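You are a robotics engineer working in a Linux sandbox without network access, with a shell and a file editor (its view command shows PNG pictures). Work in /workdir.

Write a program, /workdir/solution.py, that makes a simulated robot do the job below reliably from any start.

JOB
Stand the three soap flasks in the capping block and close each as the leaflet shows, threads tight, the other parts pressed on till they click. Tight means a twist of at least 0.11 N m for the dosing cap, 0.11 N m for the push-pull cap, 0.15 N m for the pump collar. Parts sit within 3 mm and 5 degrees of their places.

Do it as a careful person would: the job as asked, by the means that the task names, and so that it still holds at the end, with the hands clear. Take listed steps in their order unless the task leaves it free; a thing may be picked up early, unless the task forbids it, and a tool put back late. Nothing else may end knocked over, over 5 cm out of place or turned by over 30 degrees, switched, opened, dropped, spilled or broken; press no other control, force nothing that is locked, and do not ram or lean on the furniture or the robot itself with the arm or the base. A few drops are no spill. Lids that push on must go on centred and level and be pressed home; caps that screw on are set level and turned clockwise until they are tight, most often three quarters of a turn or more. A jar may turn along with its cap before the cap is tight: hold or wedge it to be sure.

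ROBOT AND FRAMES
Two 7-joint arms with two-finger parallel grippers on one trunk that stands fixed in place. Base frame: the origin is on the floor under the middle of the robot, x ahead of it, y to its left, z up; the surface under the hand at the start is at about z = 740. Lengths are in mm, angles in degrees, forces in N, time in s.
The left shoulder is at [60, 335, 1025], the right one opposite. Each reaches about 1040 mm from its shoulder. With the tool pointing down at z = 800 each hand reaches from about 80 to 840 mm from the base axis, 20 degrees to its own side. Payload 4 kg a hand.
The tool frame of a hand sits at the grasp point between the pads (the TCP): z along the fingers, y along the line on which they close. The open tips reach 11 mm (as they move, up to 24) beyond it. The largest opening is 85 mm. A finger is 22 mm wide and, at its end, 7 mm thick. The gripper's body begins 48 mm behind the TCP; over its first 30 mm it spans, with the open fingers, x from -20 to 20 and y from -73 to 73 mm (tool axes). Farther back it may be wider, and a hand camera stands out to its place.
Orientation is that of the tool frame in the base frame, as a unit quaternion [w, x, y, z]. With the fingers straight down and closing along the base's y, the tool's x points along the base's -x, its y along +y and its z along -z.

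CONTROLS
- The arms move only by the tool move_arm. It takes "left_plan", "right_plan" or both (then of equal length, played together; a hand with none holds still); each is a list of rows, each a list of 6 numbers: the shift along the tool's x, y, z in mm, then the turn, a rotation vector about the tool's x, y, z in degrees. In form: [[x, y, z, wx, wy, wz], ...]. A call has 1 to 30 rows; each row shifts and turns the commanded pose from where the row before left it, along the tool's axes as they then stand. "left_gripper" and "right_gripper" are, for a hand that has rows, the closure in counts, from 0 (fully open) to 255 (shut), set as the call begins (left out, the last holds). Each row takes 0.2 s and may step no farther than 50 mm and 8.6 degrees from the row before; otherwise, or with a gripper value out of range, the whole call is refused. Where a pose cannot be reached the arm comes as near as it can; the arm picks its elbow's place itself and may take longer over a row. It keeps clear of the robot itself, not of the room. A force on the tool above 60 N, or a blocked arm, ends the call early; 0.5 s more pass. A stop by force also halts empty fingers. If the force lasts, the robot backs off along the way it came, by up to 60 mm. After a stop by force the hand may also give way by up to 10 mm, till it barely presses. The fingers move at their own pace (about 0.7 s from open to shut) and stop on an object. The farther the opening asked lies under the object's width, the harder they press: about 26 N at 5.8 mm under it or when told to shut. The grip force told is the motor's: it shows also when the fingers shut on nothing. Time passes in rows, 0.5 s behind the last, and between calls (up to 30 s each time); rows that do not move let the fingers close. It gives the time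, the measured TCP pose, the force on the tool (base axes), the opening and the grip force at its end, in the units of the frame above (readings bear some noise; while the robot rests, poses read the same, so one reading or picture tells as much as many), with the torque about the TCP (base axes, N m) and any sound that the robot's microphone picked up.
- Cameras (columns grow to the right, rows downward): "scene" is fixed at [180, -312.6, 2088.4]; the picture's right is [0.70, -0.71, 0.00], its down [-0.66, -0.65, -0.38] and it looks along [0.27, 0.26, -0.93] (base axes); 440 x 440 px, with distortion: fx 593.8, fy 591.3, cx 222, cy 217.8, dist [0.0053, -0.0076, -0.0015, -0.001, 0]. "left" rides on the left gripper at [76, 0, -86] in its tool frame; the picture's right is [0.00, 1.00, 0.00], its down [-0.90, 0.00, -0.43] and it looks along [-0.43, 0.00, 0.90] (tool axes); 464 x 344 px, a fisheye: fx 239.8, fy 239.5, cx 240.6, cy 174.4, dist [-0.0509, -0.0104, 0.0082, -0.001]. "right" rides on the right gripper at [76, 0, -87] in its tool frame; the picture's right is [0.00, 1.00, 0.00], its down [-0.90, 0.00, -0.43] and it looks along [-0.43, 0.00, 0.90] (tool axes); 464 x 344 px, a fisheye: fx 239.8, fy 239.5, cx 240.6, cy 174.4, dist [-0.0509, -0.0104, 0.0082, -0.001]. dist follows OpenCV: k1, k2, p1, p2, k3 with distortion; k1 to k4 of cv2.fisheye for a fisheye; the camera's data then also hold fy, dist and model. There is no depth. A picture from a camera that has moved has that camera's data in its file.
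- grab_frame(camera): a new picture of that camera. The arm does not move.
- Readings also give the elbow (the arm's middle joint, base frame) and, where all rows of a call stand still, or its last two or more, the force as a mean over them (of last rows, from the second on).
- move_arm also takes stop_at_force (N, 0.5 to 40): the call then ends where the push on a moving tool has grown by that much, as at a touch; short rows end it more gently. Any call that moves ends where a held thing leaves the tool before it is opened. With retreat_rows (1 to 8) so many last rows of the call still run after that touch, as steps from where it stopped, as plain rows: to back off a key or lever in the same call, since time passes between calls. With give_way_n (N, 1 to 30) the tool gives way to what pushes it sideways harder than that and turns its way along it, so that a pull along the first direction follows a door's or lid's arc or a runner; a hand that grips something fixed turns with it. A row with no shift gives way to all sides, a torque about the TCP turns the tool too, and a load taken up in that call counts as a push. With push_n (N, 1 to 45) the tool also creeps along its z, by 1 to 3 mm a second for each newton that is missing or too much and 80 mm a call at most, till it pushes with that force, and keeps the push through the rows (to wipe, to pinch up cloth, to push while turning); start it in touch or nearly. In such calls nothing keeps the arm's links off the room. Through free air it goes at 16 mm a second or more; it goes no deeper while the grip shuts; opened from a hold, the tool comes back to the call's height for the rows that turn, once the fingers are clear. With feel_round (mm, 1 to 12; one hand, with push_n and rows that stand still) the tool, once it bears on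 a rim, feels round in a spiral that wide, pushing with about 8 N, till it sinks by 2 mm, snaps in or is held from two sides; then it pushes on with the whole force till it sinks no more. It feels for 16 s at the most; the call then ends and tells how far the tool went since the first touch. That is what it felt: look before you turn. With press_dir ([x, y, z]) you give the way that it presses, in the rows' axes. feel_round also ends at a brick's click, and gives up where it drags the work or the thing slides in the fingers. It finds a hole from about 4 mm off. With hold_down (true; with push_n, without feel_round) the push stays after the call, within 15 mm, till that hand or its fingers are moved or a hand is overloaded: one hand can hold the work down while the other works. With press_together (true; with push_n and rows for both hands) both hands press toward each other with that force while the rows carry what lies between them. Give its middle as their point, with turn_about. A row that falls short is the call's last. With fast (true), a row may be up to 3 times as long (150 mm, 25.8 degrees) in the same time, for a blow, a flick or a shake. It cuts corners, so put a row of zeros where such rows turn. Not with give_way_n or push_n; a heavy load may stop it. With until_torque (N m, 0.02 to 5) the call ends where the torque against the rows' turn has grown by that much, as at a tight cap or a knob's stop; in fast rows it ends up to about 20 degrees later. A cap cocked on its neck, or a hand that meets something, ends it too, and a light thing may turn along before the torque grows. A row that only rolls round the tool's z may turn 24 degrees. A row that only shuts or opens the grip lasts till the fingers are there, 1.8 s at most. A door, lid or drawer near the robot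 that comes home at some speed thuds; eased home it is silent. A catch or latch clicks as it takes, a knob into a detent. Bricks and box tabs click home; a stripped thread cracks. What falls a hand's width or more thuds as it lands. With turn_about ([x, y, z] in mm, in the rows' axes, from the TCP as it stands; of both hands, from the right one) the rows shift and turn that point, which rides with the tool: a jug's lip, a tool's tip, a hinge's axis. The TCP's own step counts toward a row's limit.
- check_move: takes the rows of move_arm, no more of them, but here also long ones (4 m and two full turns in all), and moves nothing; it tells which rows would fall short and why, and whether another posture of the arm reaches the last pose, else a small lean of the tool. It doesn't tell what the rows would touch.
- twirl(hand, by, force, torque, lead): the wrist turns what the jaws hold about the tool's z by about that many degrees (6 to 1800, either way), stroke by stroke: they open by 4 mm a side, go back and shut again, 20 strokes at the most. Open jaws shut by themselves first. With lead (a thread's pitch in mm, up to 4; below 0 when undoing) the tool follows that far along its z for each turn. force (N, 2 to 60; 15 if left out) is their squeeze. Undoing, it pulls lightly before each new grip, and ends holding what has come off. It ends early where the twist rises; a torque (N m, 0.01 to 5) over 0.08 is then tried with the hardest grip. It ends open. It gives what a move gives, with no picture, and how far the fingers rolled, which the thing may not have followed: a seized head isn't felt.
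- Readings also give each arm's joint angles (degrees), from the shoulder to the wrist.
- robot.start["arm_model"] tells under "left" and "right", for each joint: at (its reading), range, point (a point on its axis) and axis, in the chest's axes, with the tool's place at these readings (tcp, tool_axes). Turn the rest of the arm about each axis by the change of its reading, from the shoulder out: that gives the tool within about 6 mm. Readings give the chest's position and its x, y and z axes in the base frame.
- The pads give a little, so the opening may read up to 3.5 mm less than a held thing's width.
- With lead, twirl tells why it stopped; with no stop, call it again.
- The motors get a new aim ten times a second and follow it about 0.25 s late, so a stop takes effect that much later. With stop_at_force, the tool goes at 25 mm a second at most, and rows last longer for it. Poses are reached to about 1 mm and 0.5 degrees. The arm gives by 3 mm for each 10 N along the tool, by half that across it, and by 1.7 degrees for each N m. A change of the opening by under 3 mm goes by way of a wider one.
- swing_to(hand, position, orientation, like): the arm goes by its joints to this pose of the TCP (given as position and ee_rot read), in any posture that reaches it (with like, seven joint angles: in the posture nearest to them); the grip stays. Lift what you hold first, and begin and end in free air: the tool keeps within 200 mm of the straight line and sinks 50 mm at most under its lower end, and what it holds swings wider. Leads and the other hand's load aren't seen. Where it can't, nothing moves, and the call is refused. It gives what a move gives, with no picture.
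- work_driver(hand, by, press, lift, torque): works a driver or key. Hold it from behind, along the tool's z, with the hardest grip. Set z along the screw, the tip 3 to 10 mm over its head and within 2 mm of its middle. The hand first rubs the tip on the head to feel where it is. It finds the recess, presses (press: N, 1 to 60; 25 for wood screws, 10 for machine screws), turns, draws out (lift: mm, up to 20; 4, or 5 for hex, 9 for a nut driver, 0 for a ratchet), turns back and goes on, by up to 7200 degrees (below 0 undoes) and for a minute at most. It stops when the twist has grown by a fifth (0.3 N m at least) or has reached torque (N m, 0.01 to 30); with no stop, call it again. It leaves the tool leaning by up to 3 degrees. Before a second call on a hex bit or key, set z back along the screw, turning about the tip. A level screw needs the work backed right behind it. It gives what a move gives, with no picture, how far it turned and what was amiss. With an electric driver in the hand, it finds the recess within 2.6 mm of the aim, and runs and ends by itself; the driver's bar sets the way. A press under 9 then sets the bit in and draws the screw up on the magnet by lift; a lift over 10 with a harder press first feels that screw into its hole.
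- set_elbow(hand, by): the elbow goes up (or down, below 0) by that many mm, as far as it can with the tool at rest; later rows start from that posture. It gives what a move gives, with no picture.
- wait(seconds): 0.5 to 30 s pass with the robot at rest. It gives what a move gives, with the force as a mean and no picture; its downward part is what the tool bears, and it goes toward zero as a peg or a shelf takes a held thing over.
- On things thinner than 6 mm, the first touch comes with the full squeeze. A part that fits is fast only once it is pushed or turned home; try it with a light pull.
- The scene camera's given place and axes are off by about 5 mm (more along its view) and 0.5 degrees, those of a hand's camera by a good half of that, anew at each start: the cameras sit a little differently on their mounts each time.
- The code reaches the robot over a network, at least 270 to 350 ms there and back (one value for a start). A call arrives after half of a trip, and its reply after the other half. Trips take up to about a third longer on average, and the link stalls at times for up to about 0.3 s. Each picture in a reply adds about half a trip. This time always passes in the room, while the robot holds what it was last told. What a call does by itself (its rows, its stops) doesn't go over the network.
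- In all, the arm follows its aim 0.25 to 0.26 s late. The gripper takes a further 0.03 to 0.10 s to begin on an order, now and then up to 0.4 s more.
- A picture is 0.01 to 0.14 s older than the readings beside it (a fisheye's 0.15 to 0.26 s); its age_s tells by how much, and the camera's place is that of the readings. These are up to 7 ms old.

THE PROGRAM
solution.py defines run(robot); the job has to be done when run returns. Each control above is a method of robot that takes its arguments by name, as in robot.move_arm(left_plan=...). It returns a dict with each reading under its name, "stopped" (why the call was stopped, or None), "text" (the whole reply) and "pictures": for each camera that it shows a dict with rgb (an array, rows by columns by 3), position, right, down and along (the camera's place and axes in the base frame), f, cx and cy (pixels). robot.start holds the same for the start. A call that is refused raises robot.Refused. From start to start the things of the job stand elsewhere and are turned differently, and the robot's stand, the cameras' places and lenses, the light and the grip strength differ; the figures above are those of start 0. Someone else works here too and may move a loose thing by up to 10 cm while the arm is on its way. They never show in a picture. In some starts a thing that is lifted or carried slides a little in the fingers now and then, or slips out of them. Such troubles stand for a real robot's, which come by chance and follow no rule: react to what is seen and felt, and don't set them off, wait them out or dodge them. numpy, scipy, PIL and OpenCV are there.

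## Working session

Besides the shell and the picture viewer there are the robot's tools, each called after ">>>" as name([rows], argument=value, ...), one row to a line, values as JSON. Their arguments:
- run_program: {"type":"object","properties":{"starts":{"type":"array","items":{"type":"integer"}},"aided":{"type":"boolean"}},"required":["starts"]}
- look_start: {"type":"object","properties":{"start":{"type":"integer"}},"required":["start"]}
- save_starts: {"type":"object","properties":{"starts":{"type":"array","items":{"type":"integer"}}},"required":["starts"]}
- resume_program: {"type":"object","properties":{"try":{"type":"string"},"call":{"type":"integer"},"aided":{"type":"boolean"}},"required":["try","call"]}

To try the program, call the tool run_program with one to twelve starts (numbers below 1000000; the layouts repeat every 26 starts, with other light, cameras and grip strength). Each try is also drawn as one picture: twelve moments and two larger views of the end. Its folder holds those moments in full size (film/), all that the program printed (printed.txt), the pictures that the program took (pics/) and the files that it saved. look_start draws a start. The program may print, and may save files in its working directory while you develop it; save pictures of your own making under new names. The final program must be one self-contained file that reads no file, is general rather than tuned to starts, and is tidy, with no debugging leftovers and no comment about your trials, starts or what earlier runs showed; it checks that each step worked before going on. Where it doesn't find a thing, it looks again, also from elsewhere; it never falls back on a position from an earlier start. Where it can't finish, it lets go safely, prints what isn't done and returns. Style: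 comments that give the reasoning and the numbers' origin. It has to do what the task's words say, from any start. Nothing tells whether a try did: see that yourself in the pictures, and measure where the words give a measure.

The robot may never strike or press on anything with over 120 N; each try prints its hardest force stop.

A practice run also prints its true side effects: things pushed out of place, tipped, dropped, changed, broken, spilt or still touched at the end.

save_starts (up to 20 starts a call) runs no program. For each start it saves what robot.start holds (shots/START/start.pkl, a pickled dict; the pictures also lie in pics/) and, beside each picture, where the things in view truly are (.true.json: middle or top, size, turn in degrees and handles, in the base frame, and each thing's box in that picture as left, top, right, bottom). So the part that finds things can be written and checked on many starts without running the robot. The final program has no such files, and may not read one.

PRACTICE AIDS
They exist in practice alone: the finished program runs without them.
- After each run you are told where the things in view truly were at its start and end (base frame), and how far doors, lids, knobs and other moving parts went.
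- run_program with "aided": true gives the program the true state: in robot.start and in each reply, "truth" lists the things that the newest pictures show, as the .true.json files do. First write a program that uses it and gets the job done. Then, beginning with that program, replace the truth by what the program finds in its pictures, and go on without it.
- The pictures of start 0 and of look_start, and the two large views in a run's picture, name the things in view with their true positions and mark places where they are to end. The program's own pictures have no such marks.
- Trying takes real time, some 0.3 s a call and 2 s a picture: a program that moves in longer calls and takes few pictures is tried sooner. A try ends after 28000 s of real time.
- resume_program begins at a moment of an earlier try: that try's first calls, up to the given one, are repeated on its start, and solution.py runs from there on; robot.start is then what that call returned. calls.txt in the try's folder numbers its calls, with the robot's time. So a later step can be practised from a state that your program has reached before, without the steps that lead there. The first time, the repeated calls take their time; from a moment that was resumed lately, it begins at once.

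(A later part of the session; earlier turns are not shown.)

View /workdir/dev/a.png

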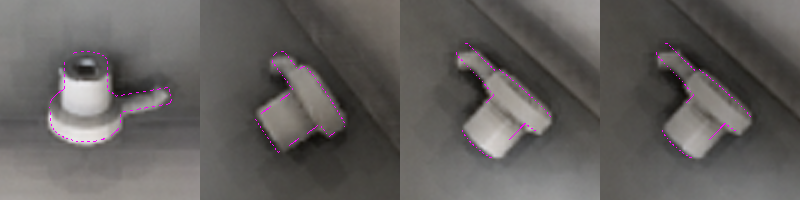

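```bash
cd /workdir; wc -l src/*.py; cat src/a_head.py src/b_things.py
```

```text
   64 src/a_head.py
  150 src/b_things.py
  332 src/c_vision.py
  302 src/d_scene.py
  213 src/e_arm.py
  347 src/f_plan.py
  491 src/g_job.py
 1899 total
"""Stand three soap flasks in the capping block and close them as the leaflet shows.

Lengths are in mm, angles in degrees, forces in N, torques in N m.
"""
from functools import lru_cache
from itertools import permutations, product, takewhile

import cv2
import numpy as np
from scipy.spatial.transform import Rotation

# ---------------------------------------------------------------- geometry

UP = np.array([0.0, 0.0, 1.0])
EYE = np.eye(3)
DOWN = np.diag([-1.0, 1.0, -1.0])  # fingers down, closing along the base's y


def turn(vector):
    """Rotation matrix of a rotation vector in degrees."""
    return cv2.Rodrigues(np.radians(np.array(vector, float)))[0]


def turn_vector(R):
    return Rotation.from_matrix(R).as_rotvec(degrees=True)


def yawed(angle):
    return turn([0, 0, angle])


def tool(yaw, lean=0.0):
    """Hand pointing down. With yaw 0 its camera is on the robot's side; lean > 0 lifts the camera."""
    return yawed(yaw) @ turn([0, lean, 0]) @ DOWN


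def unit(v):
    return v / (np.sqrt(np.einsum('...i,...i', v, v))[..., None] + 1e-12)


def wrap(angle):
    return (np.asarray(angle) + 180) % 360 - 180


def heading(v):
    return float(np.degrees(np.arctan2(v[1], v[0])))


def angle_between(a, b):
    return float(np.degrees(np.arccos(np.clip(unit(a) @ unit(b), -1, 1))))


def ramp(x, zero, one):
    return np.clip((x - zero) / (one - zero), 0, 1)


def corners(low, high):
    return np.array([[x, y, z] for x in (low[0], high[0]) for y in (low[1], high[1]) for z in (low[2], high[2])], float)


def box_distance(X, low, high):
    gaps = [np.maximum(a - X[..., i], X[..., i] - b) for i, (a, b) in enumerate(zip(low, high))]
    return np.sqrt(sum(np.maximum(gap, 0) ** 2 for gap in gaps)) + np.minimum(np.maximum.reduce(gaps), 0)


# ---------------------------------------------------------------- the things

TABLE = 740.0  # height of the bench top, from the task


class Shape:
    """A solid as a union of convex pieces. Its origin is the middle of its base, z is its axis."""

    def __init__(self, colour, pieces, under=()):
        self.colour = colour
        self.upper = pieces  # while it stands, the pieces under these are shaded, clear or in a holder
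        self.pieces = [*pieces, *under]
        self.points = np.vstack(self.pieces)
        self.bounds = self.points.min(0), self.points.max(0)
        self.piece_bounds = [(piece.min(0), piece.max(0)) for piece in self.pieces]
        self.height = self.points[:, 2].max()
        self.heart = (np.vstack(pieces)[:, 2].min() + self.height) / 2  # height of the middle of what shows best
        self.radius = np.hypot(self.points[:, 0], self.points[:, 1]).max()
        self.girth = self.points[:, 1].max()  # the radius, leaving out a spout


def rings(*sections, at=(0, 0)):
    """Convex piece spanned by circles, each given as (height, radius)."""
    a = np.radians(np.arange(0, 360, 15))
    return np.vstack([np.c_[at[0] + r * np.cos(a), at[1] + r * np.sin(a), np.full(len(a), h)] for h, r in sections])


def ovals(*sections):
    """Convex piece spanned by superellipses, each given as (height, half length, half width, exponent)."""
    a = np.radians(np.arange(5, 360, 10))
    c, s = np.cos(a), np.sin(a)
    return np.vstack([np.c_[x * np.sign(c) * np.abs(c) ** (2 / n), y * np.sign(s) * np.abs(s) ** (2 / n),
                            np.full(len(a), h)] for h, x, y, n in sections])


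def flask_shape(colour, neck):
    body = ovals((10, 26, 16.3, 4.2), (85, 26, 16.8, 4.2), (94, 22.8, 16.8, 3), (103, neck, neck, 2))
    return Shape(colour, [body, rings((103, neck), (120, neck))], [ovals((0, 26, 16.3, 4.2), (10, 26, 16.3, 4.2))])


SPOUT = rings((0, 3), (31.5, 3)) @ turn([0, 90, 0]).T + [0, 0, 19.5]
BORE = rings((18, 7.5))  # the hole in the collar's top
SHAPES = {
    'blue flask': flask_shape('blue', 14.5),
    'green flask': flask_shape('green', 11),
    'pink flask': flask_shape('pink', 11.7),
    'insert': Shape('orange', [rings((0, 10.3), (9, 10.3)), rings((9, 13), (11, 13)), rings((11, 8), (27, 7))]),
    'dosing cap': Shape('red', [rings((0, 17.5), (38, 18), (40, 16))]),
    'push-pull cap': Shape('yellow', [rings((0, 15.3), (16.5, 15.3)), rings((16, 10.5), (21, 10.5)),
                                      rings((21, 4.3), (36, 4.3))]),
    'nozzle': Shape('navy', [rings((0, 8.6), (16.5, 9.2), (18, 7.8))]),
    'dust cover': Shape('mint', [rings((12, 13.4), (27, 13.4), (29, 12))], [rings((0, 13.8), (12, 13.8))]),
    'collar': Shape('black', [rings((0, 16.5), (16.5, 16.5), (18, 15))]),
    'pump head': Shape('white', [rings((17.5, 12.5), (24, 12.5)), SPOUT], [rings((0, 7.3), (17.5, 7.3))]),
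    'pump': Shape('white', [rings((85, 12.5), (87, 12.5)), rings((87, 7), (102, 7)), rings((102, 4), (116, 4))],
                  [rings((0, 2.5), (55, 2.5)), rings((55, 7), (85, 7))]),
    'tube': Shape('black', [rings((0, 10), (88, 10))]),
    'ring': Shape('black', [rings((0, 16.5), (12, 16.5))]),
    'peg': Shape('black', [rings((0, 4), (16, 4))]),
    'board': Shape('wood', [corners((-105, -100, 0), (105, 100, 10))]),
    'block': Shape('block', [corners((-34.7, -126.5, 0), (36.7, 126.5, 36))]),
    'leaflet': Shape('paper', [np.array([[x, y, z] for y in (-210, 210) for x, z in ((6, 0), (146, 265))], float)]),
}
PITCH, POCKET_FLOOR = 84.2, 8.0  # spacing of the block's pockets, and their floor over the bench
ON_BOARD = {'tube': (68, -62, 10), 'peg': (0, -62, 10), 'ring': (-66, 62, 10)}
SHEET = np.array([-0.883, 0, 0.469])  # the leaflet's normal: it leans back by 28 degrees
# Cups have the same outline either way up. For each: two radii between which its closed end is flat, and
# how uneven that ring may look: twice as much as a flat end does in close views, half as much as a hollow one.
CUPS = {'dosing cap': (4, 15, 0.55), 'nozzle': (3, 7, 0.6), 'dust cover': (3, 12, 0.22), 'collar': (9.5, 14, 0.6)}
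FLASKS = ('blue flask', 'green flask', 'pink flask')
PARTS = ('insert', 'dosing cap', 'push-pull cap', 'nozzle', 'dust cover', 'collar', 'pump head')
# The leaflet's steps after the flasks, in its order. For each part: its flask, and the height of its base
# over the flask's base where it stops if it misses, where it rests when set on, and where it ends.
SEATS = {'insert': ('blue flask', 120, 113, 111), 'dosing cap': ('blue flask', 120, 112, 106),
         'push-pull cap': ('green flask', 120, 111, 105), 'nozzle': ('green flask', 141, 138, 128),
         'dust cover': ('green flask', 146, 126, 123), 'pump': ('pink flask', 120, 35, 35),
         'collar': ('pink flask', 122, 113, 107), 'pump head': ('pink flask', 151, 148, 139)}
ORDER = FLASKS + tuple(SEATS)


class Thing:
    def __init__(self, name, p, R=EYE):
        self.name, self.shape = name, SHAPES[name]
        self.p, self.R = np.array(p, float), np.array(R, float)
        self.match = 0.0  # how well its outline agreed with the pictures, 0 to 1

    def moved(self, p=None, R=None):
        return Thing(self.name, self.p if p is None else p, self.R if R is None else R)

    def nudged(self, change):
        """Shifted by the first three numbers and turned about its middle by the last three."""
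        Q, middle = turn(change[3:]), self.middle
        return self.moved(middle + change[:3] + Q @ (self.p - middle), Q @ self.R)

    def at(self, local):
        return np.asarray(local, float) @ self.R.T + self.p

    @property
    def middle(self):
        return self.at([0, 0, self.shape.height / 2])

    @property
    def heart(self):
        return self.at([0, 0, self.shape.heart])

    @property
    def tilt(self):
        return angle_between(self.R[:, 2], UP)

    @property
    def bottom(self):
        return self.at(self.shape.points)[:, 2].min()

    @property
    def top(self):
        return self.at(self.shape.points)[:, 2].max()

    def resting(self, floor):
        return self.moved(self.p + UP * (floor - self.bottom))

    def appearance(self, sight):
        """The colour and the pieces by which it is known at the end of this line of sight."""
        if self.tilt > 45:
            return self.shape.colour, self.shape.pieces
        if self.name == 'collar' and unit(sight) @ self.R[:, 2] < -0.8 and np.linalg.norm(sight) < 220:
            return 'bore', [BORE]  # from close above, its glossy top is as grey as the bench
        return self.shape.colour, self.shape.upper

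    def distance(self, X):
        """Signed distance of the points X from the thing's hull."""
        L, shape = (X - self.p) @ self.R, self.shape
        if self.name == 'leaflet':
            # Its foot plate and prop fill the space behind it.
            return np.maximum(box_distance(L, (0, -210, 0), (193, 210, 265)), L @ SHEET)
        if self.name == 'block':
            solid = np.minimum(box_distance(L, *shape.bounds), box_distance(L, (-14, -150, 0), (14, 150, 8)))
            L = L - np.clip(np.round(L[..., 1:2] / PITCH), -1, 1) * [0, PITCH, 0]
            return np.maximum(solid, -box_distance(L, (-17.7, -27, POCKET_FLOOR), (17.7, 27, 200)))
        if self.name == 'board':
            return box_distance(L, *shape.bounds)
        nearest, r = np.inf, np.hypot(L[..., 0], L[..., 1])
        for low, high in shape.piece_bounds:
            if abs(low[0] + high[1]) < 0.01:  # a round piece
                piece = box_distance(np.stack([r, L[..., 2]], -1), (-high[0], low[2]), (high[0], high[2]))
            else:
                piece = box_distance(L, low, high)
            nearest = np.minimum(nearest, piece)
        return nearest
```

```bash
cd /workdir; cat src/c_vision.py
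```

```text
# ---------------------------------------------------------------- pictures

def tip_reach(opening):
    """How far the fingertips stand beyond the TCP; the linkage draws them back as it opens."""
    return float(np.interp(opening, [18, 32, 45, 58, 72, 85], [24, 23.3, 22, 19.7, 16.2, 11]))


def finger_boxes(opening):
    """Pad, backing and knuckle of both fingers, as (low, high) corners in the tool frame."""
    w, tip = opening / 2, tip_reach(opening)
    right = [((-11, w, tip - 38), (11, w + 7.5, tip)),
             ((-11, w, tip - 40), (11, w + 13, tip - 7)),
             ((-15, w, tip - 58), (15, w + 30, tip - 38))]
    return right + [((a[0], -b[1], a[2]), (b[0], -a[1], b[2])) for a, b in right]


# Hue, its tolerance and the saturation at the rim of each plastic, once the bench is balanced to grey.
COLOURS = {'blue': (216, 16, 0.14), 'green': (125, 13, 0.13), 'pink': (334, 19, 0.12),
           'orange': (21, 7, 0.50), 'red': (357, 9, 0.40), 'yellow': (47, 8, 0.48),
           'navy': (220, 18, 0.30), 'mint': (146, 11, 0.20), 'wood': (32, 9, 0.25)}


class Camera:
    """A hand's camera: its lens, its colour cast and the correction of its mounting."""

    def __init__(self, picture):
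        self.focal = np.array([picture['f'], picture['fy']])
        self.centre = np.array([picture['cx'], picture['cy']])
        self.dist = np.array(picture['dist'], float)
        self.cast = np.ones(3)
        self.mount = np.zeros(6)  # shift and turn in the camera's own axes
        rows, columns = picture['rgb'].shape[:2]
        uv = (np.dstack(np.meshgrid(np.arange(columns), np.arange(rows))) - self.centre) / self.focal
        radius = np.linalg.norm(uv, axis=2)
        angles = np.linspace(0, 1.5, 300)
        off_axis = np.interp(radius, self.bent(angles), angles)
        self.rays = np.dstack([unit(uv) * np.sin(off_axis)[..., None], np.cos(off_axis)])
        self.lit = radius < 1.0  # the fisheye's corners are black

    def bent(self, angle):
        return angle * np.polyval(np.r_[self.dist[::-1], 1], angle ** 2)

    def pixels(self, local):
        angle = np.minimum(np.arctan2(np.hypot(local[..., 0], local[..., 1]), local[..., 2]), 1.4)
        return self.centre + self.focal * unit(local[..., :2]) * self.bent(angle)[..., None]


class View:
    """One picture of a hand's camera, with the pose and the opening that the hand had."""

    def __init__(self, camera, picture, hand_p, hand_R, opening):
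        self.camera, self.rgb = camera, picture['rgb'].astype(np.float32)
        self.given_p = np.array(picture['position'], float)
        self.given_R = np.c_[picture['right'], picture['down'], picture['along']]
        self.hand_p, self.hand_R, self.opening = hand_p, hand_R, opening
        self.maps = {}
        self.clear = camera.lit & ~self.gripper_mask()

    def pose(self, mount=None):
        mount = self.camera.mount if mount is None else mount
        return self.given_p + self.given_R @ mount[:3], self.given_R @ turn(mount[3:])

    def pixels(self, X):
        p, R = self.pose()
        return self.camera.pixels((X - p) @ R)

    def gripper_mask(self):
        # 1.5 mm of margin for the mounting error; the linkage runs from the knuckles to the palm.
        boxes = [corners(np.subtract(a, 1.5), np.add(b, 1.5)) for a, b in finger_boxes(self.opening)]
        w, z = self.opening / 2, tip_reach(self.opening) - 42
        for side in (1, -1):
            knuckle, root = corners((-21, w - 8, z - 10), (21, w + 32, z)), corners((-21, 0, -85), (21, 76, -62))
            boxes.append(np.vstack([knuckle, root]) * [1, side, 1])
        boxes.append(corners((-38, -40, -105), (38, 40, -68)))
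        mask = np.zeros(self.rgb.shape[:2], np.uint8)
        for box in boxes:
            # Midpoints too, since the fisheye bends straight edges.
            points = ((box[:, None] + box[None]) / 2).reshape(-1, 3) @ self.hand_R.T + self.hand_p
            cv2.fillConvexPoly(mask, cv2.convexHull(self.pixels(points).round().astype(np.int32)), 1)
        return mask > 0

    def covered_by(self, leaflet):
        """The pixels that show the leaflet, whose drawings have the parts' own colours."""
        if 'leaflet' not in self.maps:
            eye, R = self.pose()
            eye, rays = (eye - leaflet.p) @ leaflet.R, self.camera.rays @ (R.T @ leaflet.R)
            reach = -(eye @ SHEET) / np.minimum(rays @ SHEET, -1e-6)
            hit = eye + rays * reach[..., None]
            self.maps['leaflet'] = (np.abs(hit[..., 1]) < 212) & (hit[..., 2] > 0) & (hit[..., 2] < 268)
        return self.maps['leaflet']

    def sample(self, image, X):
        """The image's values where the points X appear, and whether they are in plain sight."""
        u, v = np.moveaxis(self.pixels(X).round().astype(int), -1, 0)
        rows, columns = self.clear.shape
        inside = (u >= 0) & (u < columns) & (v >= 0) & (v < rows)
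        u, v = np.clip(u, 0, columns - 1), np.clip(v, 0, rows - 1)
        return image[v, u], inside & self.clear[v, u]

    def likeness(self, colour):
        """For each pixel, from 0 to 1: how much it looks like that colour."""
        if 'hsv' not in self.maps:
            self.maps['hsv'] = cv2.split(cv2.cvtColor(self.rgb / self.camera.cast.astype(np.float32), cv2.COLOR_RGB2HSV))
        if colour not in self.maps:
            hue, saturation, value = self.maps['hsv']
            if colour in COLOURS:
                middle, tolerance, rim = COLOURS[colour]
                like = ramp(180 - np.abs(np.abs(hue - middle) - 180), 1.3 * tolerance, 0.7 * tolerance)
                like *= ramp(saturation, rim - 0.1, rim + 0.1) * ramp(value, 15, 30)
            elif colour == 'block':
                like = ramp(saturation, 0.15, 0.35)
            elif colour == 'bore':
                like = ramp(value / (cv2.morphologyEx(value, cv2.MORPH_CLOSE, np.ones((31, 31))) + 1), 0.7, 0.4)
            elif colour == 'paper':
                level, ok = self.sample(value, bench_plane(TABLE)[10:-30:3, 35:-30:3])
                # Sunlit bench and walls are bright too, but only the leaflet has thin dark lines all over.
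                paper = cv2.morphologyEx(value, cv2.MORPH_CLOSE, np.ones((7, 7))) + 1
                like = ramp(paper / np.median(level[ok]), 1.0, 1.25) * ramp(saturation, 0.35, 0.25)
                lines = cv2.blur(ramp(1 - value / paper, 0.1, 0.2) * like * self.clear, (41, 41))
                like *= ramp(lines, 0.01, 0.03)
            elif colour == 'black':
                # Black and white are told against their surroundings, as the arm's shadow halves the brightness.
                ratio = value / self.surroundings(value)
                like = ramp(ratio, 0.75, 0.45) * ramp(saturation * ratio, 0.3, 0.2)
            else:
                white = value * (1 - saturation)
                level = np.minimum(self.surroundings(value), 1.2 * self.surroundings(white))
                like = ramp(white / level, 1.1, 1.35) * ramp(saturation, 0.25, 0.12)
            self.maps[colour] = like.astype(np.float32)
        return self.maps[colour]

    def surroundings(self, value):
        small = np.where(self.clear, value, np.median(value[self.clear]))[::4, ::4]
        small = cv2.medianBlur(np.clip(small, 1, 255).astype(np.uint8), 21)
        return cv2.resize(small, value.shape[::-1]).astype(np.float32)


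BENCH_X, BENCH_Y, CELL = np.arange(280, 1080, 4.0), np.arange(-600, 680, 4.0), 4.0


def bench_plane(z):
    return np.stack(np.broadcast_arrays(BENCH_X[:, None], BENCH_Y[None], z), -1).astype(float)


def balance(camera, views):
    """The bench is grey and fills most of the survey, so its median colour is the camera's cast."""
    seen = [view.sample(view.rgb, bench_plane(TABLE)[10:-30:3, 35:-30:3]) for view in views]
    colours = np.vstack([rgb[ok] for rgb, ok in seen]) + 1
    camera.cast = np.median(colours / colours.mean(1, keepdims=True), 0)


def vote(views, colour, z, leaflet=None):
    """Map of the bench at height z: the share of the views that show the colour there."""
    plane = bench_plane(z)
    total, count = 0.0, 0.5
    for view in views:
        like, ok = view.sample(view.likeness(colour), plane)
        if leaflet is not None:
            ok &= ~view.sample(view.covered_by(leaflet), plane)[0]
        total, count = total + like * ok, count + ok
    return (total / count).astype(np.float32)


def peaks(score, count, apart):
    score, found = score.copy(), []
    for _ in range(count):
        i, j = np.unravel_index(np.argmax(score), score.shape)
        found.append((float(score[i, j]), np.array([BENCH_X[i], BENCH_Y[j]])))
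        cv2.circle(score, (int(j), int(i)), int(apart / CELL), -9, -1)
    return found


def slab_score(votes, half_x, half_y, yaw, shift=0.0, behind=True, border=16):
    """Mean vote within a turned rectangle less the mean vote in a border round it."""
    n = int((np.hypot(half_x + abs(shift), half_y) + border) / CELL) + 1
    grid = np.stack(np.broadcast_arrays(*np.ogrid[-n:n + 1, -n:n + 1], 0), -1) * CELL @ yawed(yaw)
    outside = np.maximum(np.abs(grid[..., 0] - shift) - half_x, np.abs(grid[..., 1]) - half_y)
    inner, outer = outside <= 0, (outside > 0) & (outside <= border)
    if not behind:
        outer &= grid[..., 0] < shift + half_x
    return cv2.filter2D(votes, -1, inner / inner.sum() - outer / outer.sum(), borderType=cv2.BORDER_CONSTANT)


class Outline:
    """The pixels of one view that lie near a thing's outline, in mm on a plane through the thing."""

    def __init__(self, view, thing, softness, others=()):
        camera = view.camera
        self.view, (self.eye, R) = view, view.pose()
        colour, self.pieces = thing.appearance(thing.middle - self.eye)
        points = thing.at(np.vstack(self.pieces))
        sight = points.mean(0) - self.eye
        self.range, along = np.linalg.norm(sight), unit(sight)
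        across = unit(np.cross(R[:, 1], along))
        self.axes = np.c_[across, np.cross(along, across), along]
        self.pixel = self.range / camera.focal[0]
        self.soft = max(softness, 0.7 * self.pixel)
        self.usable = False
        if np.min(unit(points - self.eye) @ along) < 0.3 or along @ R[:, 2] < 0.45:
            return
        uv = view.pixels(np.vstack([points, (points + points[::-1]) / 2]))
        margin = 5 * self.soft / self.pixel + 0.1 * np.ptp(uv, axis=0).max()
        low, high = np.maximum(uv.min(0) - margin, 0).astype(int), np.maximum(uv.max(0) + margin, 0).astype(int)
        stride = int(1 + np.sqrt(np.prod(high - low) / 8000))
        window = np.s_[low[1]:high[1]:stride, low[0]:high[0]:stride]
        clear = view.clear[window]
        rays, like = camera.rays[window][clear] @ R.T, view.likeness(colour)[window][clear]
        self.xy = self.flat(rays)
        distance = self.distance(thing)
        band = np.flatnonzero(np.abs(distance) < 4 * self.soft)
        if len(band) > 500:
            band = band[np.linspace(0, len(band) - 1, 500).astype(int)]
        steps, extent = np.arange(self.range - 4, 40, -5.0)[:70], np.abs(self.xy[band]).max(initial=0) * 1.4
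        for other in others:
            near = steps[other.distance(self.eye + along * steps[:, None]) < extent]
            if len(near) and len(band):
                band = band[other.distance(self.eye + rays[band] * near[:, None, None]).min(0) > 1.5]
        self.xy, self.like, distance = self.xy[band], like[band], distance[band]
        if len(band) < 25:
            return
        # Only an outline that is seen on at least half of its round tells where the thing is.
        sectors = (np.arctan2(self.xy[:, 1], self.xy[:, 0]) * 6 / np.pi // 1)[distance > 0]
        self.share = len(set(sectors)) / 12
        self.usable = self.share >= 0.5 and np.sum(distance < 0) > 8

    def flat(self, directions):
        local = directions @ self.axes
        return local[:, :2] * (self.range / np.maximum(local[:, 2:], 1e-3))

    def distance(self, thing):
        """Signed distance of the pixels from the thing's silhouette."""
        nearest = np.inf
        for piece in self.pieces:
            points = self.flat(thing.at(piece) - self.eye)
            hull = points[cv2.convexHull(points.astype(np.float32), returnPoints=False)[:, 0]]
            normals = unit(np.roll(hull, -1, 0) - hull)[:, ::-1] * [1, -1]
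            nearest = np.minimum(nearest, (normals @ self.xy.T - np.sum(normals * hull, 1)[:, None]).max(0))
        return nearest

    def residual(self, thing, grown=0.0):
        cover = 0.5 - 0.5 * np.tanh((self.distance(thing) - grown * self.pixel) / (2 * self.soft))
        # This weight makes one view worth about a third of a pixel, on the scale of the priors.
        return (cover - self.like) * np.sqrt(500 * self.share / len(cover))

    def match(self, thing):
        """The colour's share just inside the outline less its share just outside."""
        distance = self.distance(thing)
        inside, outside = distance < -0.5 * self.soft, distance > 0.5 * self.soft
        return self.like[inside].mean() - self.like[outside].mean() if inside.any() and outside.any() else 0.0


def fit(thing, views, spread, others=(), softness=(2.0, 0.0), floor=None):
    """Move the thing till its outline agrees with the views.

    spread: how far it may plausibly shift along and turn about the base's axes; 0 holds it fast.
    floor: the height that it has to rest on.
    """
    spread = np.array(spread, float)
    free = np.flatnonzero(spread)

    def placed(x):
        change = np.zeros(6)
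        change[free] = x[:-1]
        return thing.nudged(change) if floor is None else thing.nudged(change).resting(floor)

    # The last unknown is how much blur and the colour threshold swell the outline, in pixels.
    x, scale, outlines = np.zeros(len(free) + 1), np.r_[spread[free], 0.3], []
    for soft in softness:
        outlines = [o for o in (Outline(view, placed(x), soft, others) for view in views) if o.usable]
        if not outlines:
            return thing.moved()

        def residual(x):
            guess = placed(x)
            return np.concatenate([o.residual(guess, x[-1]) for o in outlines] + [x / scale])

        for _ in range(8):
            r = residual(x)
            J = np.stack([(residual(x + step) - r) / 0.1 for step in 0.1 * np.eye(len(x))], 1)
            step = -np.linalg.solve(J.T @ J, J.T @ r)
            x = x + step * min(1, 8 / (np.abs(step).max() + 1e-9))
            if np.abs(step).max() < 0.05 + 0.1 * soft:
                break
    return judged(placed(x), views, others)


def judged(thing, views, others=(), soft=1.2):
    """The thing with its match filled in. The shapes are true to about a millimetre, hence the softness."""
    outlines = [o for o in (Outline(view, thing, soft, others) for view in views) if o.usable]
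    thing.match = float(sum(o.match(thing) * o.share for o in outlines) / (sum(o.share for o in outlines) + 0.1))
    return thing


def calibrate(things, views, softness, others=(), spread=(10, 10, 0, 0, 0, 10)):
    """Correct the cameras' mountings, and the things' places with them, till all views agree."""
    cameras = list({id(view.camera): view.camera for view in views}.values())
    size = 6 * (len(cameras) + len(things))
    # The mountings are off by about 3 mm and 0.3 degrees, says the task.
    scale = np.r_[np.tile([3, 3, 3, 0.4, 0.4, 0.4], len(cameras)), np.tile(np.maximum(spread, 1e-3), len(things))]
    for soft in softness:
        H, g = np.diag(scale ** -2.0), np.zeros(size)
        g[:6 * len(cameras)] = np.concatenate([camera.mount for camera in cameras])
        g /= scale ** 2
        for i, thing in enumerate(things):
            screens = [other for other in others if other is not thing and other.name != 'board'
                       and other.distance(thing.middle) < 150]
            for view in views:
                outline = Outline(view, thing, soft, screens)
                if not outline.usable:
                    continue
                r = outline.residual(thing)
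                J = np.stack([outline.residual(thing.nudged(step)) - r for step in 0.1 * np.eye(6)], 1) / 0.1
                swell = (outline.residual(thing, 0.1) - r) / 0.1
                swell /= np.sqrt(swell @ swell + 1)
                J, r = J - np.outer(swell, swell @ J), r - swell * (swell @ r)
                # A camera that shifts or turns sees what it would see if the thing moved the other way.
                eye, R = view.pose()
                link, j, k = np.zeros((6, size)), 6 * cameras.index(view.camera), 6 * (len(cameras) + i)
                link[:3, j:j + 3] = link[3:, j + 3:j + 6] = -R
                link[:3, j + 3:j + 6] = np.radians(np.cross(thing.middle - eye, R.T).T)
                link[:, k:k + 6] = np.eye(6)
                weight = (0.02 + max(outline.match(thing), 0)) ** 2
                H += weight * link.T @ (J.T @ J) @ link
                g += weight * link.T @ (J.T @ r)
        step = -np.linalg.solve(H, g).reshape(-1, 6)
        for camera, change in zip(cameras, step):
            camera.mount = camera.mount + change
        for thing, change in zip(things, step[len(cameras):]):
            better = thing.nudged(change)
            thing.p, thing.R = better.p, better.R
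```

```bash
cd /workdir; cat src/d_scene.py
```

```text
# ---------------------------------------------------------------- finding the things

SIDE_WALL, BACK_WALL = 600, 480  # from the block, which is bolted to the bench, to the walls on both sides and behind it
TURNING, LEANING = (15, 15, 0, 0, 0, 30), (5, 5, 0, 12, 12, 20)  # spreads for fit
# The tilts at which a thing rests on its side; they follow from its profile, and are 90 degrees for the others.
LYING = {'insert': (73, 109), 'push-pull cap': (90, 119), 'pump head': (73,), 'pump': (83, 106)}
SEEN = 0.35  # a thing matches its outline by 0.5 to 0.9, a place without it by less than 0.3


def best_of(things):
    return max(things, key=lambda thing: thing.match)


def nearest(views, thing, count=6):
    """The closest of the views that have the thing in sight."""
    seeing = [view for view in views if view.sample(view.clear, thing.middle)[1]]
    return sorted(seeing, key=lambda view: np.linalg.norm(view.given_p - thing.middle))[:count]


class Scene:
    """What is known of the bench: every thing's last seen pose."""

    def __init__(self):
        self.things = {}
        self.pockets = {}  # flask name -> offset of its pocket along the block
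        self.mounted = []  # names of the things that are on their seats
        self.set_down = set()  # names of the things that are known only from where the hand let them go

    def __getitem__(self, name):
        return self.things[name]

    def __setitem__(self, name, thing):
        self.things[name] = thing

    def others(self, *names):
        return [thing for name, thing in self.things.items() if name not in names]

    def screens(self, thing):
        """Things near enough to hide a part of this one. The board only ever lies under it."""
        return [other for other in self.others(thing.name, 'board') if other.distance(thing.middle) < 150]

    def floor(self, xy):
        """Height of what a small thing would stand on at this place."""
        heights = np.arange(TABLE + 40, TABLE, -0.5)
        column = np.c_[np.tile(xy[:2], (len(heights), 1)), heights]
        solid = np.min([self[name].distance(column) for name in ('block', 'board')], 0) <= 0
        return heights[solid].max() if solid.any() else TABLE

    def floors(self, spot, radius):
        """The heights of all that lies within the radius round the spot."""
        return sorted({self.floor(spot + yawed(a) @ [r, 0, 0]) for r, a in [(0, 0), *product([radius], range(0, 360, 45))]})

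    def top_under(self, thing):
        """Height of the highest thing that this one is in or over."""
        column = np.linspace(np.r_[thing.middle[:2], TABLE], thing.middle, 30)
        return max([TABLE] + [other.top for other in self.others(thing.name, 'leaflet')
                              if other.distance(column).min() < thing.shape.radius])

    def wall_distance(self, X):
        x, y, _ = self['block'].p
        return np.minimum(SIDE_WALL - np.abs(X[..., 1] - y), BACK_WALL - (X[..., 0] - x))

    def copy(self, *without):
        scene = Scene()
        scene.things = {thing.name: thing for thing in self.others(*without)}
        scene.pockets, scene.mounted = self.pockets, list(self.mounted)
        return scene

    def loose(self):
        return [self[name] for name in FLASKS + PARTS if name in self.things and name not in self.mounted]

    def seat(self, name):
        """The pose in which the thing is to end."""
        block = self['block']
        if name in FLASKS:
            return Thing(name, block.at([0, self.pockets[name], POCKET_FLOOR]), block.R @ yawed(90))
        flask, _, _, home = SEATS[name]
        return Thing(name, self[flask].p + UP * home, block.R @ yawed(180))

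    @property
    def next(self):
        return next((name for name in ORDER if name not in self.mounted), None)

    def on_seat(self, name):
        """Whether the thing is on its seat, if perhaps not yet pressed or screwed down."""
        off = self[name].p - self.seat(name).p
        return name == self.next and self[name].tilt < 4 and np.hypot(*off[:2]) < 4 and -3 < off[2] < 13

    def entry(self, name):
        """How far over its seat the thing has to be to clear all that is under it."""
        seat = self.seat(name)
        under = [self[other] for other in self.stack(seat)[1:]] + [self['block']]
        return max(thing.p[2] + thing.shape.height for thing in under) - seat.p[2]

    def stack(self, thing):
        """Names of the thing and of all that is mounted on the same axis."""
        return [thing.name] + [name for name in self.mounted if np.linalg.norm((self[name].p - thing.p)[:2]) < 20]

    def gap(self, X, radius, skip=()):
        """The least distance between these spheres and the room or the things, but for those to skip."""
        # Heights are known well and fingers have to come close to the bench, so those gaps count fourfold.
        under = X[:, 2] - radius
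        gaps = [4 * (under.min() - TABLE), np.min(self.wall_distance(X) - radius) - 8]
        for thing in self.others(*skip):
            x, y, z = thing.middle
            size = thing.shape.radius + thing.shape.height / 2 + 35
            near = np.flatnonzero(under < z + (size if thing.R[2, 2] < 0.99 else thing.shape.height / 2 + 35))
            near = near[np.hypot(X[near, 0] - x, X[near, 1] - y) < size + radius[near]]
            if len(near):
                gap = np.min(thing.distance(X[near]) - radius[near])
                gaps.append(4 * gap if thing.name == 'board' else gap - 10 * (thing.name == 'leaflet'))
        return min(gaps)

    def track(self, name, views):
        """The thing as these views show it near its last place, or None if it is not there."""
        was = self[name]
        now = fit(was, views, TURNING, self.screens(was), (3, 1.5, 0))
        return now if now.match > SEEN and np.linalg.norm(now.middle - was.middle) < 7 else None

    def vanished(self, view):
        """The loose things whose places lie near and in plain sight, yet show nothing of them."""
        outlines = [(thing, Outline(view, thing, 2, self.others(thing.name, 'board'))) for thing in self.loose()
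                    if np.linalg.norm(thing.middle - view.given_p) < 450]
        return [thing for thing, outline in outlines if outline.usable and outline.share > 0.7 and outline.match(thing) < 0.05]

    def find_slab(self, views, name, votes):
        half_x, half_y, _ = SHAPES[name].bounds[1]
        _, xy, yaw = max((peaks(slab_score(votes, half_x, half_y, yaw), 1, 0)[0] + (yaw,) for yaw in range(-90, 90, 6)),
                         key=lambda found: found[0])
        return fit(Thing(name, [*xy, TABLE], yawed(yaw)), views, TURNING, softness=(4, 2))

    def find_block(self, views):
        """The block, turned so that its labels face along its own -x, and the label of each pocket."""
        block = self.find_slab(views, 'block', vote(views, 'block', TABLE + 20))
        readings = []
        for side in (block, block.moved(R=block.R @ yawed(180))):
            facing = [view for view in views if (view.pose()[0] - side.p) @ side.R[:, 0] < -80]
            score = np.zeros((3, 3))
            for view in facing:
                for i, name in enumerate(FLASKS):
                    for j in range(3):
                        patch = side.at([[-34, (j - 1) * PITCH + y, z] for y in (-15, -5, 5, 15) for z in (14, 18, 22)])
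                        like, ok = view.sample(view.likeness(SHAPES[name].colour), patch)
                        score[i, j] += np.mean(like * ok)
            order = max(permutations(range(3)), key=lambda order: score[range(3), order].sum())
            readings.append((score[range(3), order].sum(), side, order))
        strength, side, order = max(readings, key=lambda reading: reading[0])
        side.match = block.match if strength > 1 else 0.0
        self.pockets = {name: (j - 1) * PITCH for name, j in zip(FLASKS, order)}
        return side

    def find_board(self, views):
        """The board is nearly square; the black tube and ring on it tell how it is turned."""
        votes = vote(views, 'wood', TABLE + 8) * (self['block'].distance(bench_plane(TABLE + 8)) > 20)
        board = self.find_slab(views, 'board', votes.astype(np.float32))

        def blackness(guess):
            tube = guess.at(np.array(ON_BOARD['tube']) + np.outer([10, 30, 50, 70], UP))
            return sum(np.sum(np.multiply(*view.sample(view.likeness('black'), tube))) for view in views)

        board = max((board.moved(R=board.R @ yawed(a)) for a in (0, 90, 180, 270)), key=blackness)
        return fit(board, views, TURNING, softness=(2, 0))

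    def find_leaflet(self, views):
        """A bright sheet that rises from the bench, with bare bench before its foot."""
        votes = vote(views, 'paper', TABLE + 10)
        _, xy, yaw = max((peaks(slab_score(votes, 30, 210, yaw, shift=40, behind=False), 1, 0)[0] + (yaw,)
                          for yaw in range(-24, 25, 4)), key=lambda found: found[0])
        return fit(Thing('leaflet', [*xy, TABLE], yawed(yaw)), views, TURNING, softness=(6, 3))

    def spots(self, views, name):
        """The places where the views agree best on a patch of the thing's colour and size."""
        shape = SHAPES[name]
        z, size = TABLE + 5 + 0.6 * min(shape.height, 40), 2.5 if name in FLASKS else 1
        votes, plane = vote(views, shape.colour, z, self['leaflet']), bench_plane(z)
        score = cv2.GaussianBlur(votes, (0, 0), 1.3 * size) - cv2.GaussianBlur(votes, (0, 0), 6 * size)
        for other in self.others(name, 'board'):
            # The black ring and tube look like the collar and the block's labels like the flasks: a wide berth for those.
            alike = other.shape.colour == shape.colour or (other.name == 'block' and name in FLASKS)
            score[other.distance(plane - UP * 10 * (other.name == 'ring')) < (10 if alike else 4)] = -1
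        found = peaks(score, 3, 25 * size)
        return [np.r_[xy, z] for strength, xy in found if strength >= 0.4 * found[0][0]] or [np.r_[found[0][1], z]]

    def best_fit(self, views, name, spot, attitudes):
        """The best fit that starts from one of the attitudes, resting on anything that lies under the spot."""
        guesses = [Thing(name, spot - R[:, 2] * SHAPES[name].heart, R).resting(floor)
                   for floor in self.floors(spot, SHAPES[name].girth) for R in attitudes]
        views, screens = nearest(views, guesses[0]), self.screens(guesses[0])
        if len(guesses) > 3:
            guesses = sorted((judged(guess, views[:3], screens, 3) for guess in guesses), key=lambda guess: guess.match)[-3:]
        rough = best_of([fit(guess, views, TURNING, screens, (3, 1.5)) for guess in guesses])
        return fit(rough, views, TURNING, screens, (0,))

    def standing(self, views, name, spot):
        thing = self.best_fit(views, name, spot, [self['block'].R])  # square to the block, so that a grasp can be too
        if name in FLASKS or name == 'pump head':
            yaws = range(0, 180 if name in FLASKS else 360, 30)
            thing = self.best_fit(views, name, thing.heart, [yawed(yaw) for yaw in yaws])
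        return thing

    def fallen(self, views, name, spot):
        """The best fit on its side or on its head. A cup's outline does not tell its ends apart."""
        rolls = (73, -73) if name == 'pump head' else (90,)  # the spout's tip, or a flask's wide face, is on the bench
        attitudes = [yawed(yaw) @ turn([0, tilt, 0]) @ yawed(roll) for yaw in range(0, 180 if name in CUPS else 360, 30)
                     for tilt in LYING.get(name, (90,)) for roll in rolls]
        if name in ('insert', 'dust cover', 'pump head'):  # these look different on their heads
            attitudes += [yawed(yaw) @ DOWN for yaw in range(0, 360, 30 if name == 'pump head' else 360)]
        return self.best_fit(views, name, spot, attitudes)

    def settle(self, views, name, spots):
        """The thing's pose at the best of these spots. Standing is likelier, so lying has to fit clearly better."""
        if name == 'pump':
            return best_of([self.fallen(views, name, spot) for spot in spots])
        upright, spot = max(((self.standing(views, name, spot), spot) for spot in spots), key=lambda pair: pair[0].match)
        fallen = self.fallen(views, name, upright.heart if name in PARTS else spots[0])
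        self.debug = upright, fallen
        return fallen if fallen.match > upright.match + 0.06 else upright

    def find(self, views, name):
        """The thing's likeliest pose anywhere on the bench."""
        if name == 'pump':
            holder = Thing(name, self['tube'].p + 3 * UP)
            if judged(holder, nearest(views, holder), self.screens(holder), 2).match > 0.15:
                holder.match = 1.0  # its place is known from the board, so a faint sight of it is enough
                return holder
        return self.settle(views, name, self.spots(views, name))

    def survey(self, views):
        self['block'] = self.find_block(views)
        self['leaflet'] = self.find_leaflet(views)
        self.set_board(self.find_board(views))
        for name in FLASKS + PARTS:
            self[name] = best_of([self.standing(views, name, spot) for spot in self.spots(views, name)])
        marks = [thing for thing in self.others('leaflet', *ON_BOARD) if thing.match > 0.2]
        calibrate(marks, views, (2.5, 1.5, 0), self.others())
        self.set_board(self['board'])
        for name in ORDER:
            self[name] = self.find(views, name)
        marks = [thing for thing in self.others('leaflet', 'pump', *ON_BOARD) if thing.tilt < 1]
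        calibrate(marks, views, (0, 0), self.others())
        self.set_board(self['board'])

    def refresh(self, views, suspect):
        """Check every loose thing and find those anew that are gone, and the suspect. Returns their names."""
        names = [name for name in ORDER if name not in self.mounted]
        gone = [name for name in names if name == suspect or not self.track(name, nearest(views, self[name]))]
        for name in gone:
            del self.things[name]
        for name in gone:
            self[name] = self.find(views, name)
        if self.next in gone:  # it may have fallen on to its seat
            seat = self.seat(self.next)
            seat = fit(seat, nearest(views, seat), (0, 0, 4, 0, 0, 30), self.screens(seat))
            if seat.match > max(self[self.next].match, SEEN):
                self[self.next] = seat
        self.set_down -= set(names)
        return gone

    def may_lean(self, thing):
        """Whether it is at a neighbour, or at a step that is low enough to prop it up."""
        reach = thing.shape.girth + 1
        return (np.any(np.diff(self.floors(thing.middle, reach)) < 2 * reach)
                or any(other.distance(thing.middle) < reach for other in self.others(thing.name, 'board', 'block')))

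    def doubtful(self, thing):
        """Whether distant views are not enough to tell how the thing rests."""
        return thing.tilt > 1 or (thing.name != 'pump' and (thing.match < 0.5 or self.may_lean(thing)))

    def refine(self, name, views):
        """Tell from close views how the thing rests."""
        thing = self.settle(views, name, [self[name].heart])
        if self.may_lean(thing):
            floor = self.floors(thing.middle, thing.shape.girth + 1)[0]
            leaning = fit(thing, views, LEANING, self.screens(thing), (3, 1.5, 0), floor)
            self.debug += leaning,
            if leaning.match > thing.match + 0.03 and angle_between(leaning.R[:, 2], thing.R[:, 2]) > 6:
                thing = leaning
        self[name] = self.right_way_round(views, thing) if name in CUPS else thing

    def right_way_round(self, views, cup):
        """The cup with its axis running from its open end to its closed one."""
        inner, outer, limit = CUPS[cup.name]
        hollow = 0.0  # evidence that the end taken for the closed one is the open one
        for view in views:
            facing = unit(view.given_p - cup.middle) @ cup.R[:, 2]
            face = cup.at(rings(*[(cup.shape.height * (facing > 0), r) for r in np.linspace(inner, outer, 8)]))
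            rgb, ok = view.sample(view.rgb / view.camera.cast + 8, face)  # the 8 keeps dark grain from counting
            lines = np.linspace(face[-24:], view.given_p, 40)[1:]
            if abs(facing) > 0.4 and ok.all() and all(other.distance(lines).min() > 0 for other in self.screens(cup)):
                low, high = np.percentile(np.log([rgb.max(1), rgb.min(1) / rgb.max(1)]), [10, 90], axis=1)
                hollow += np.sign(facing) * np.log(np.sum(high - low) / limit + 0.01)
        self.ends = round(hollow, 1)
        flipped = cup.nudged(np.r_[0, 0, 0, 180 * cup.R[:, 0]])
        flipped.match = cup.match
        return flipped if hollow > 0 else cup

    def set_board(self, board):
        self['board'] = board
        for name, place in ON_BOARD.items():
            self[name] = Thing(name, board.at(place))
```

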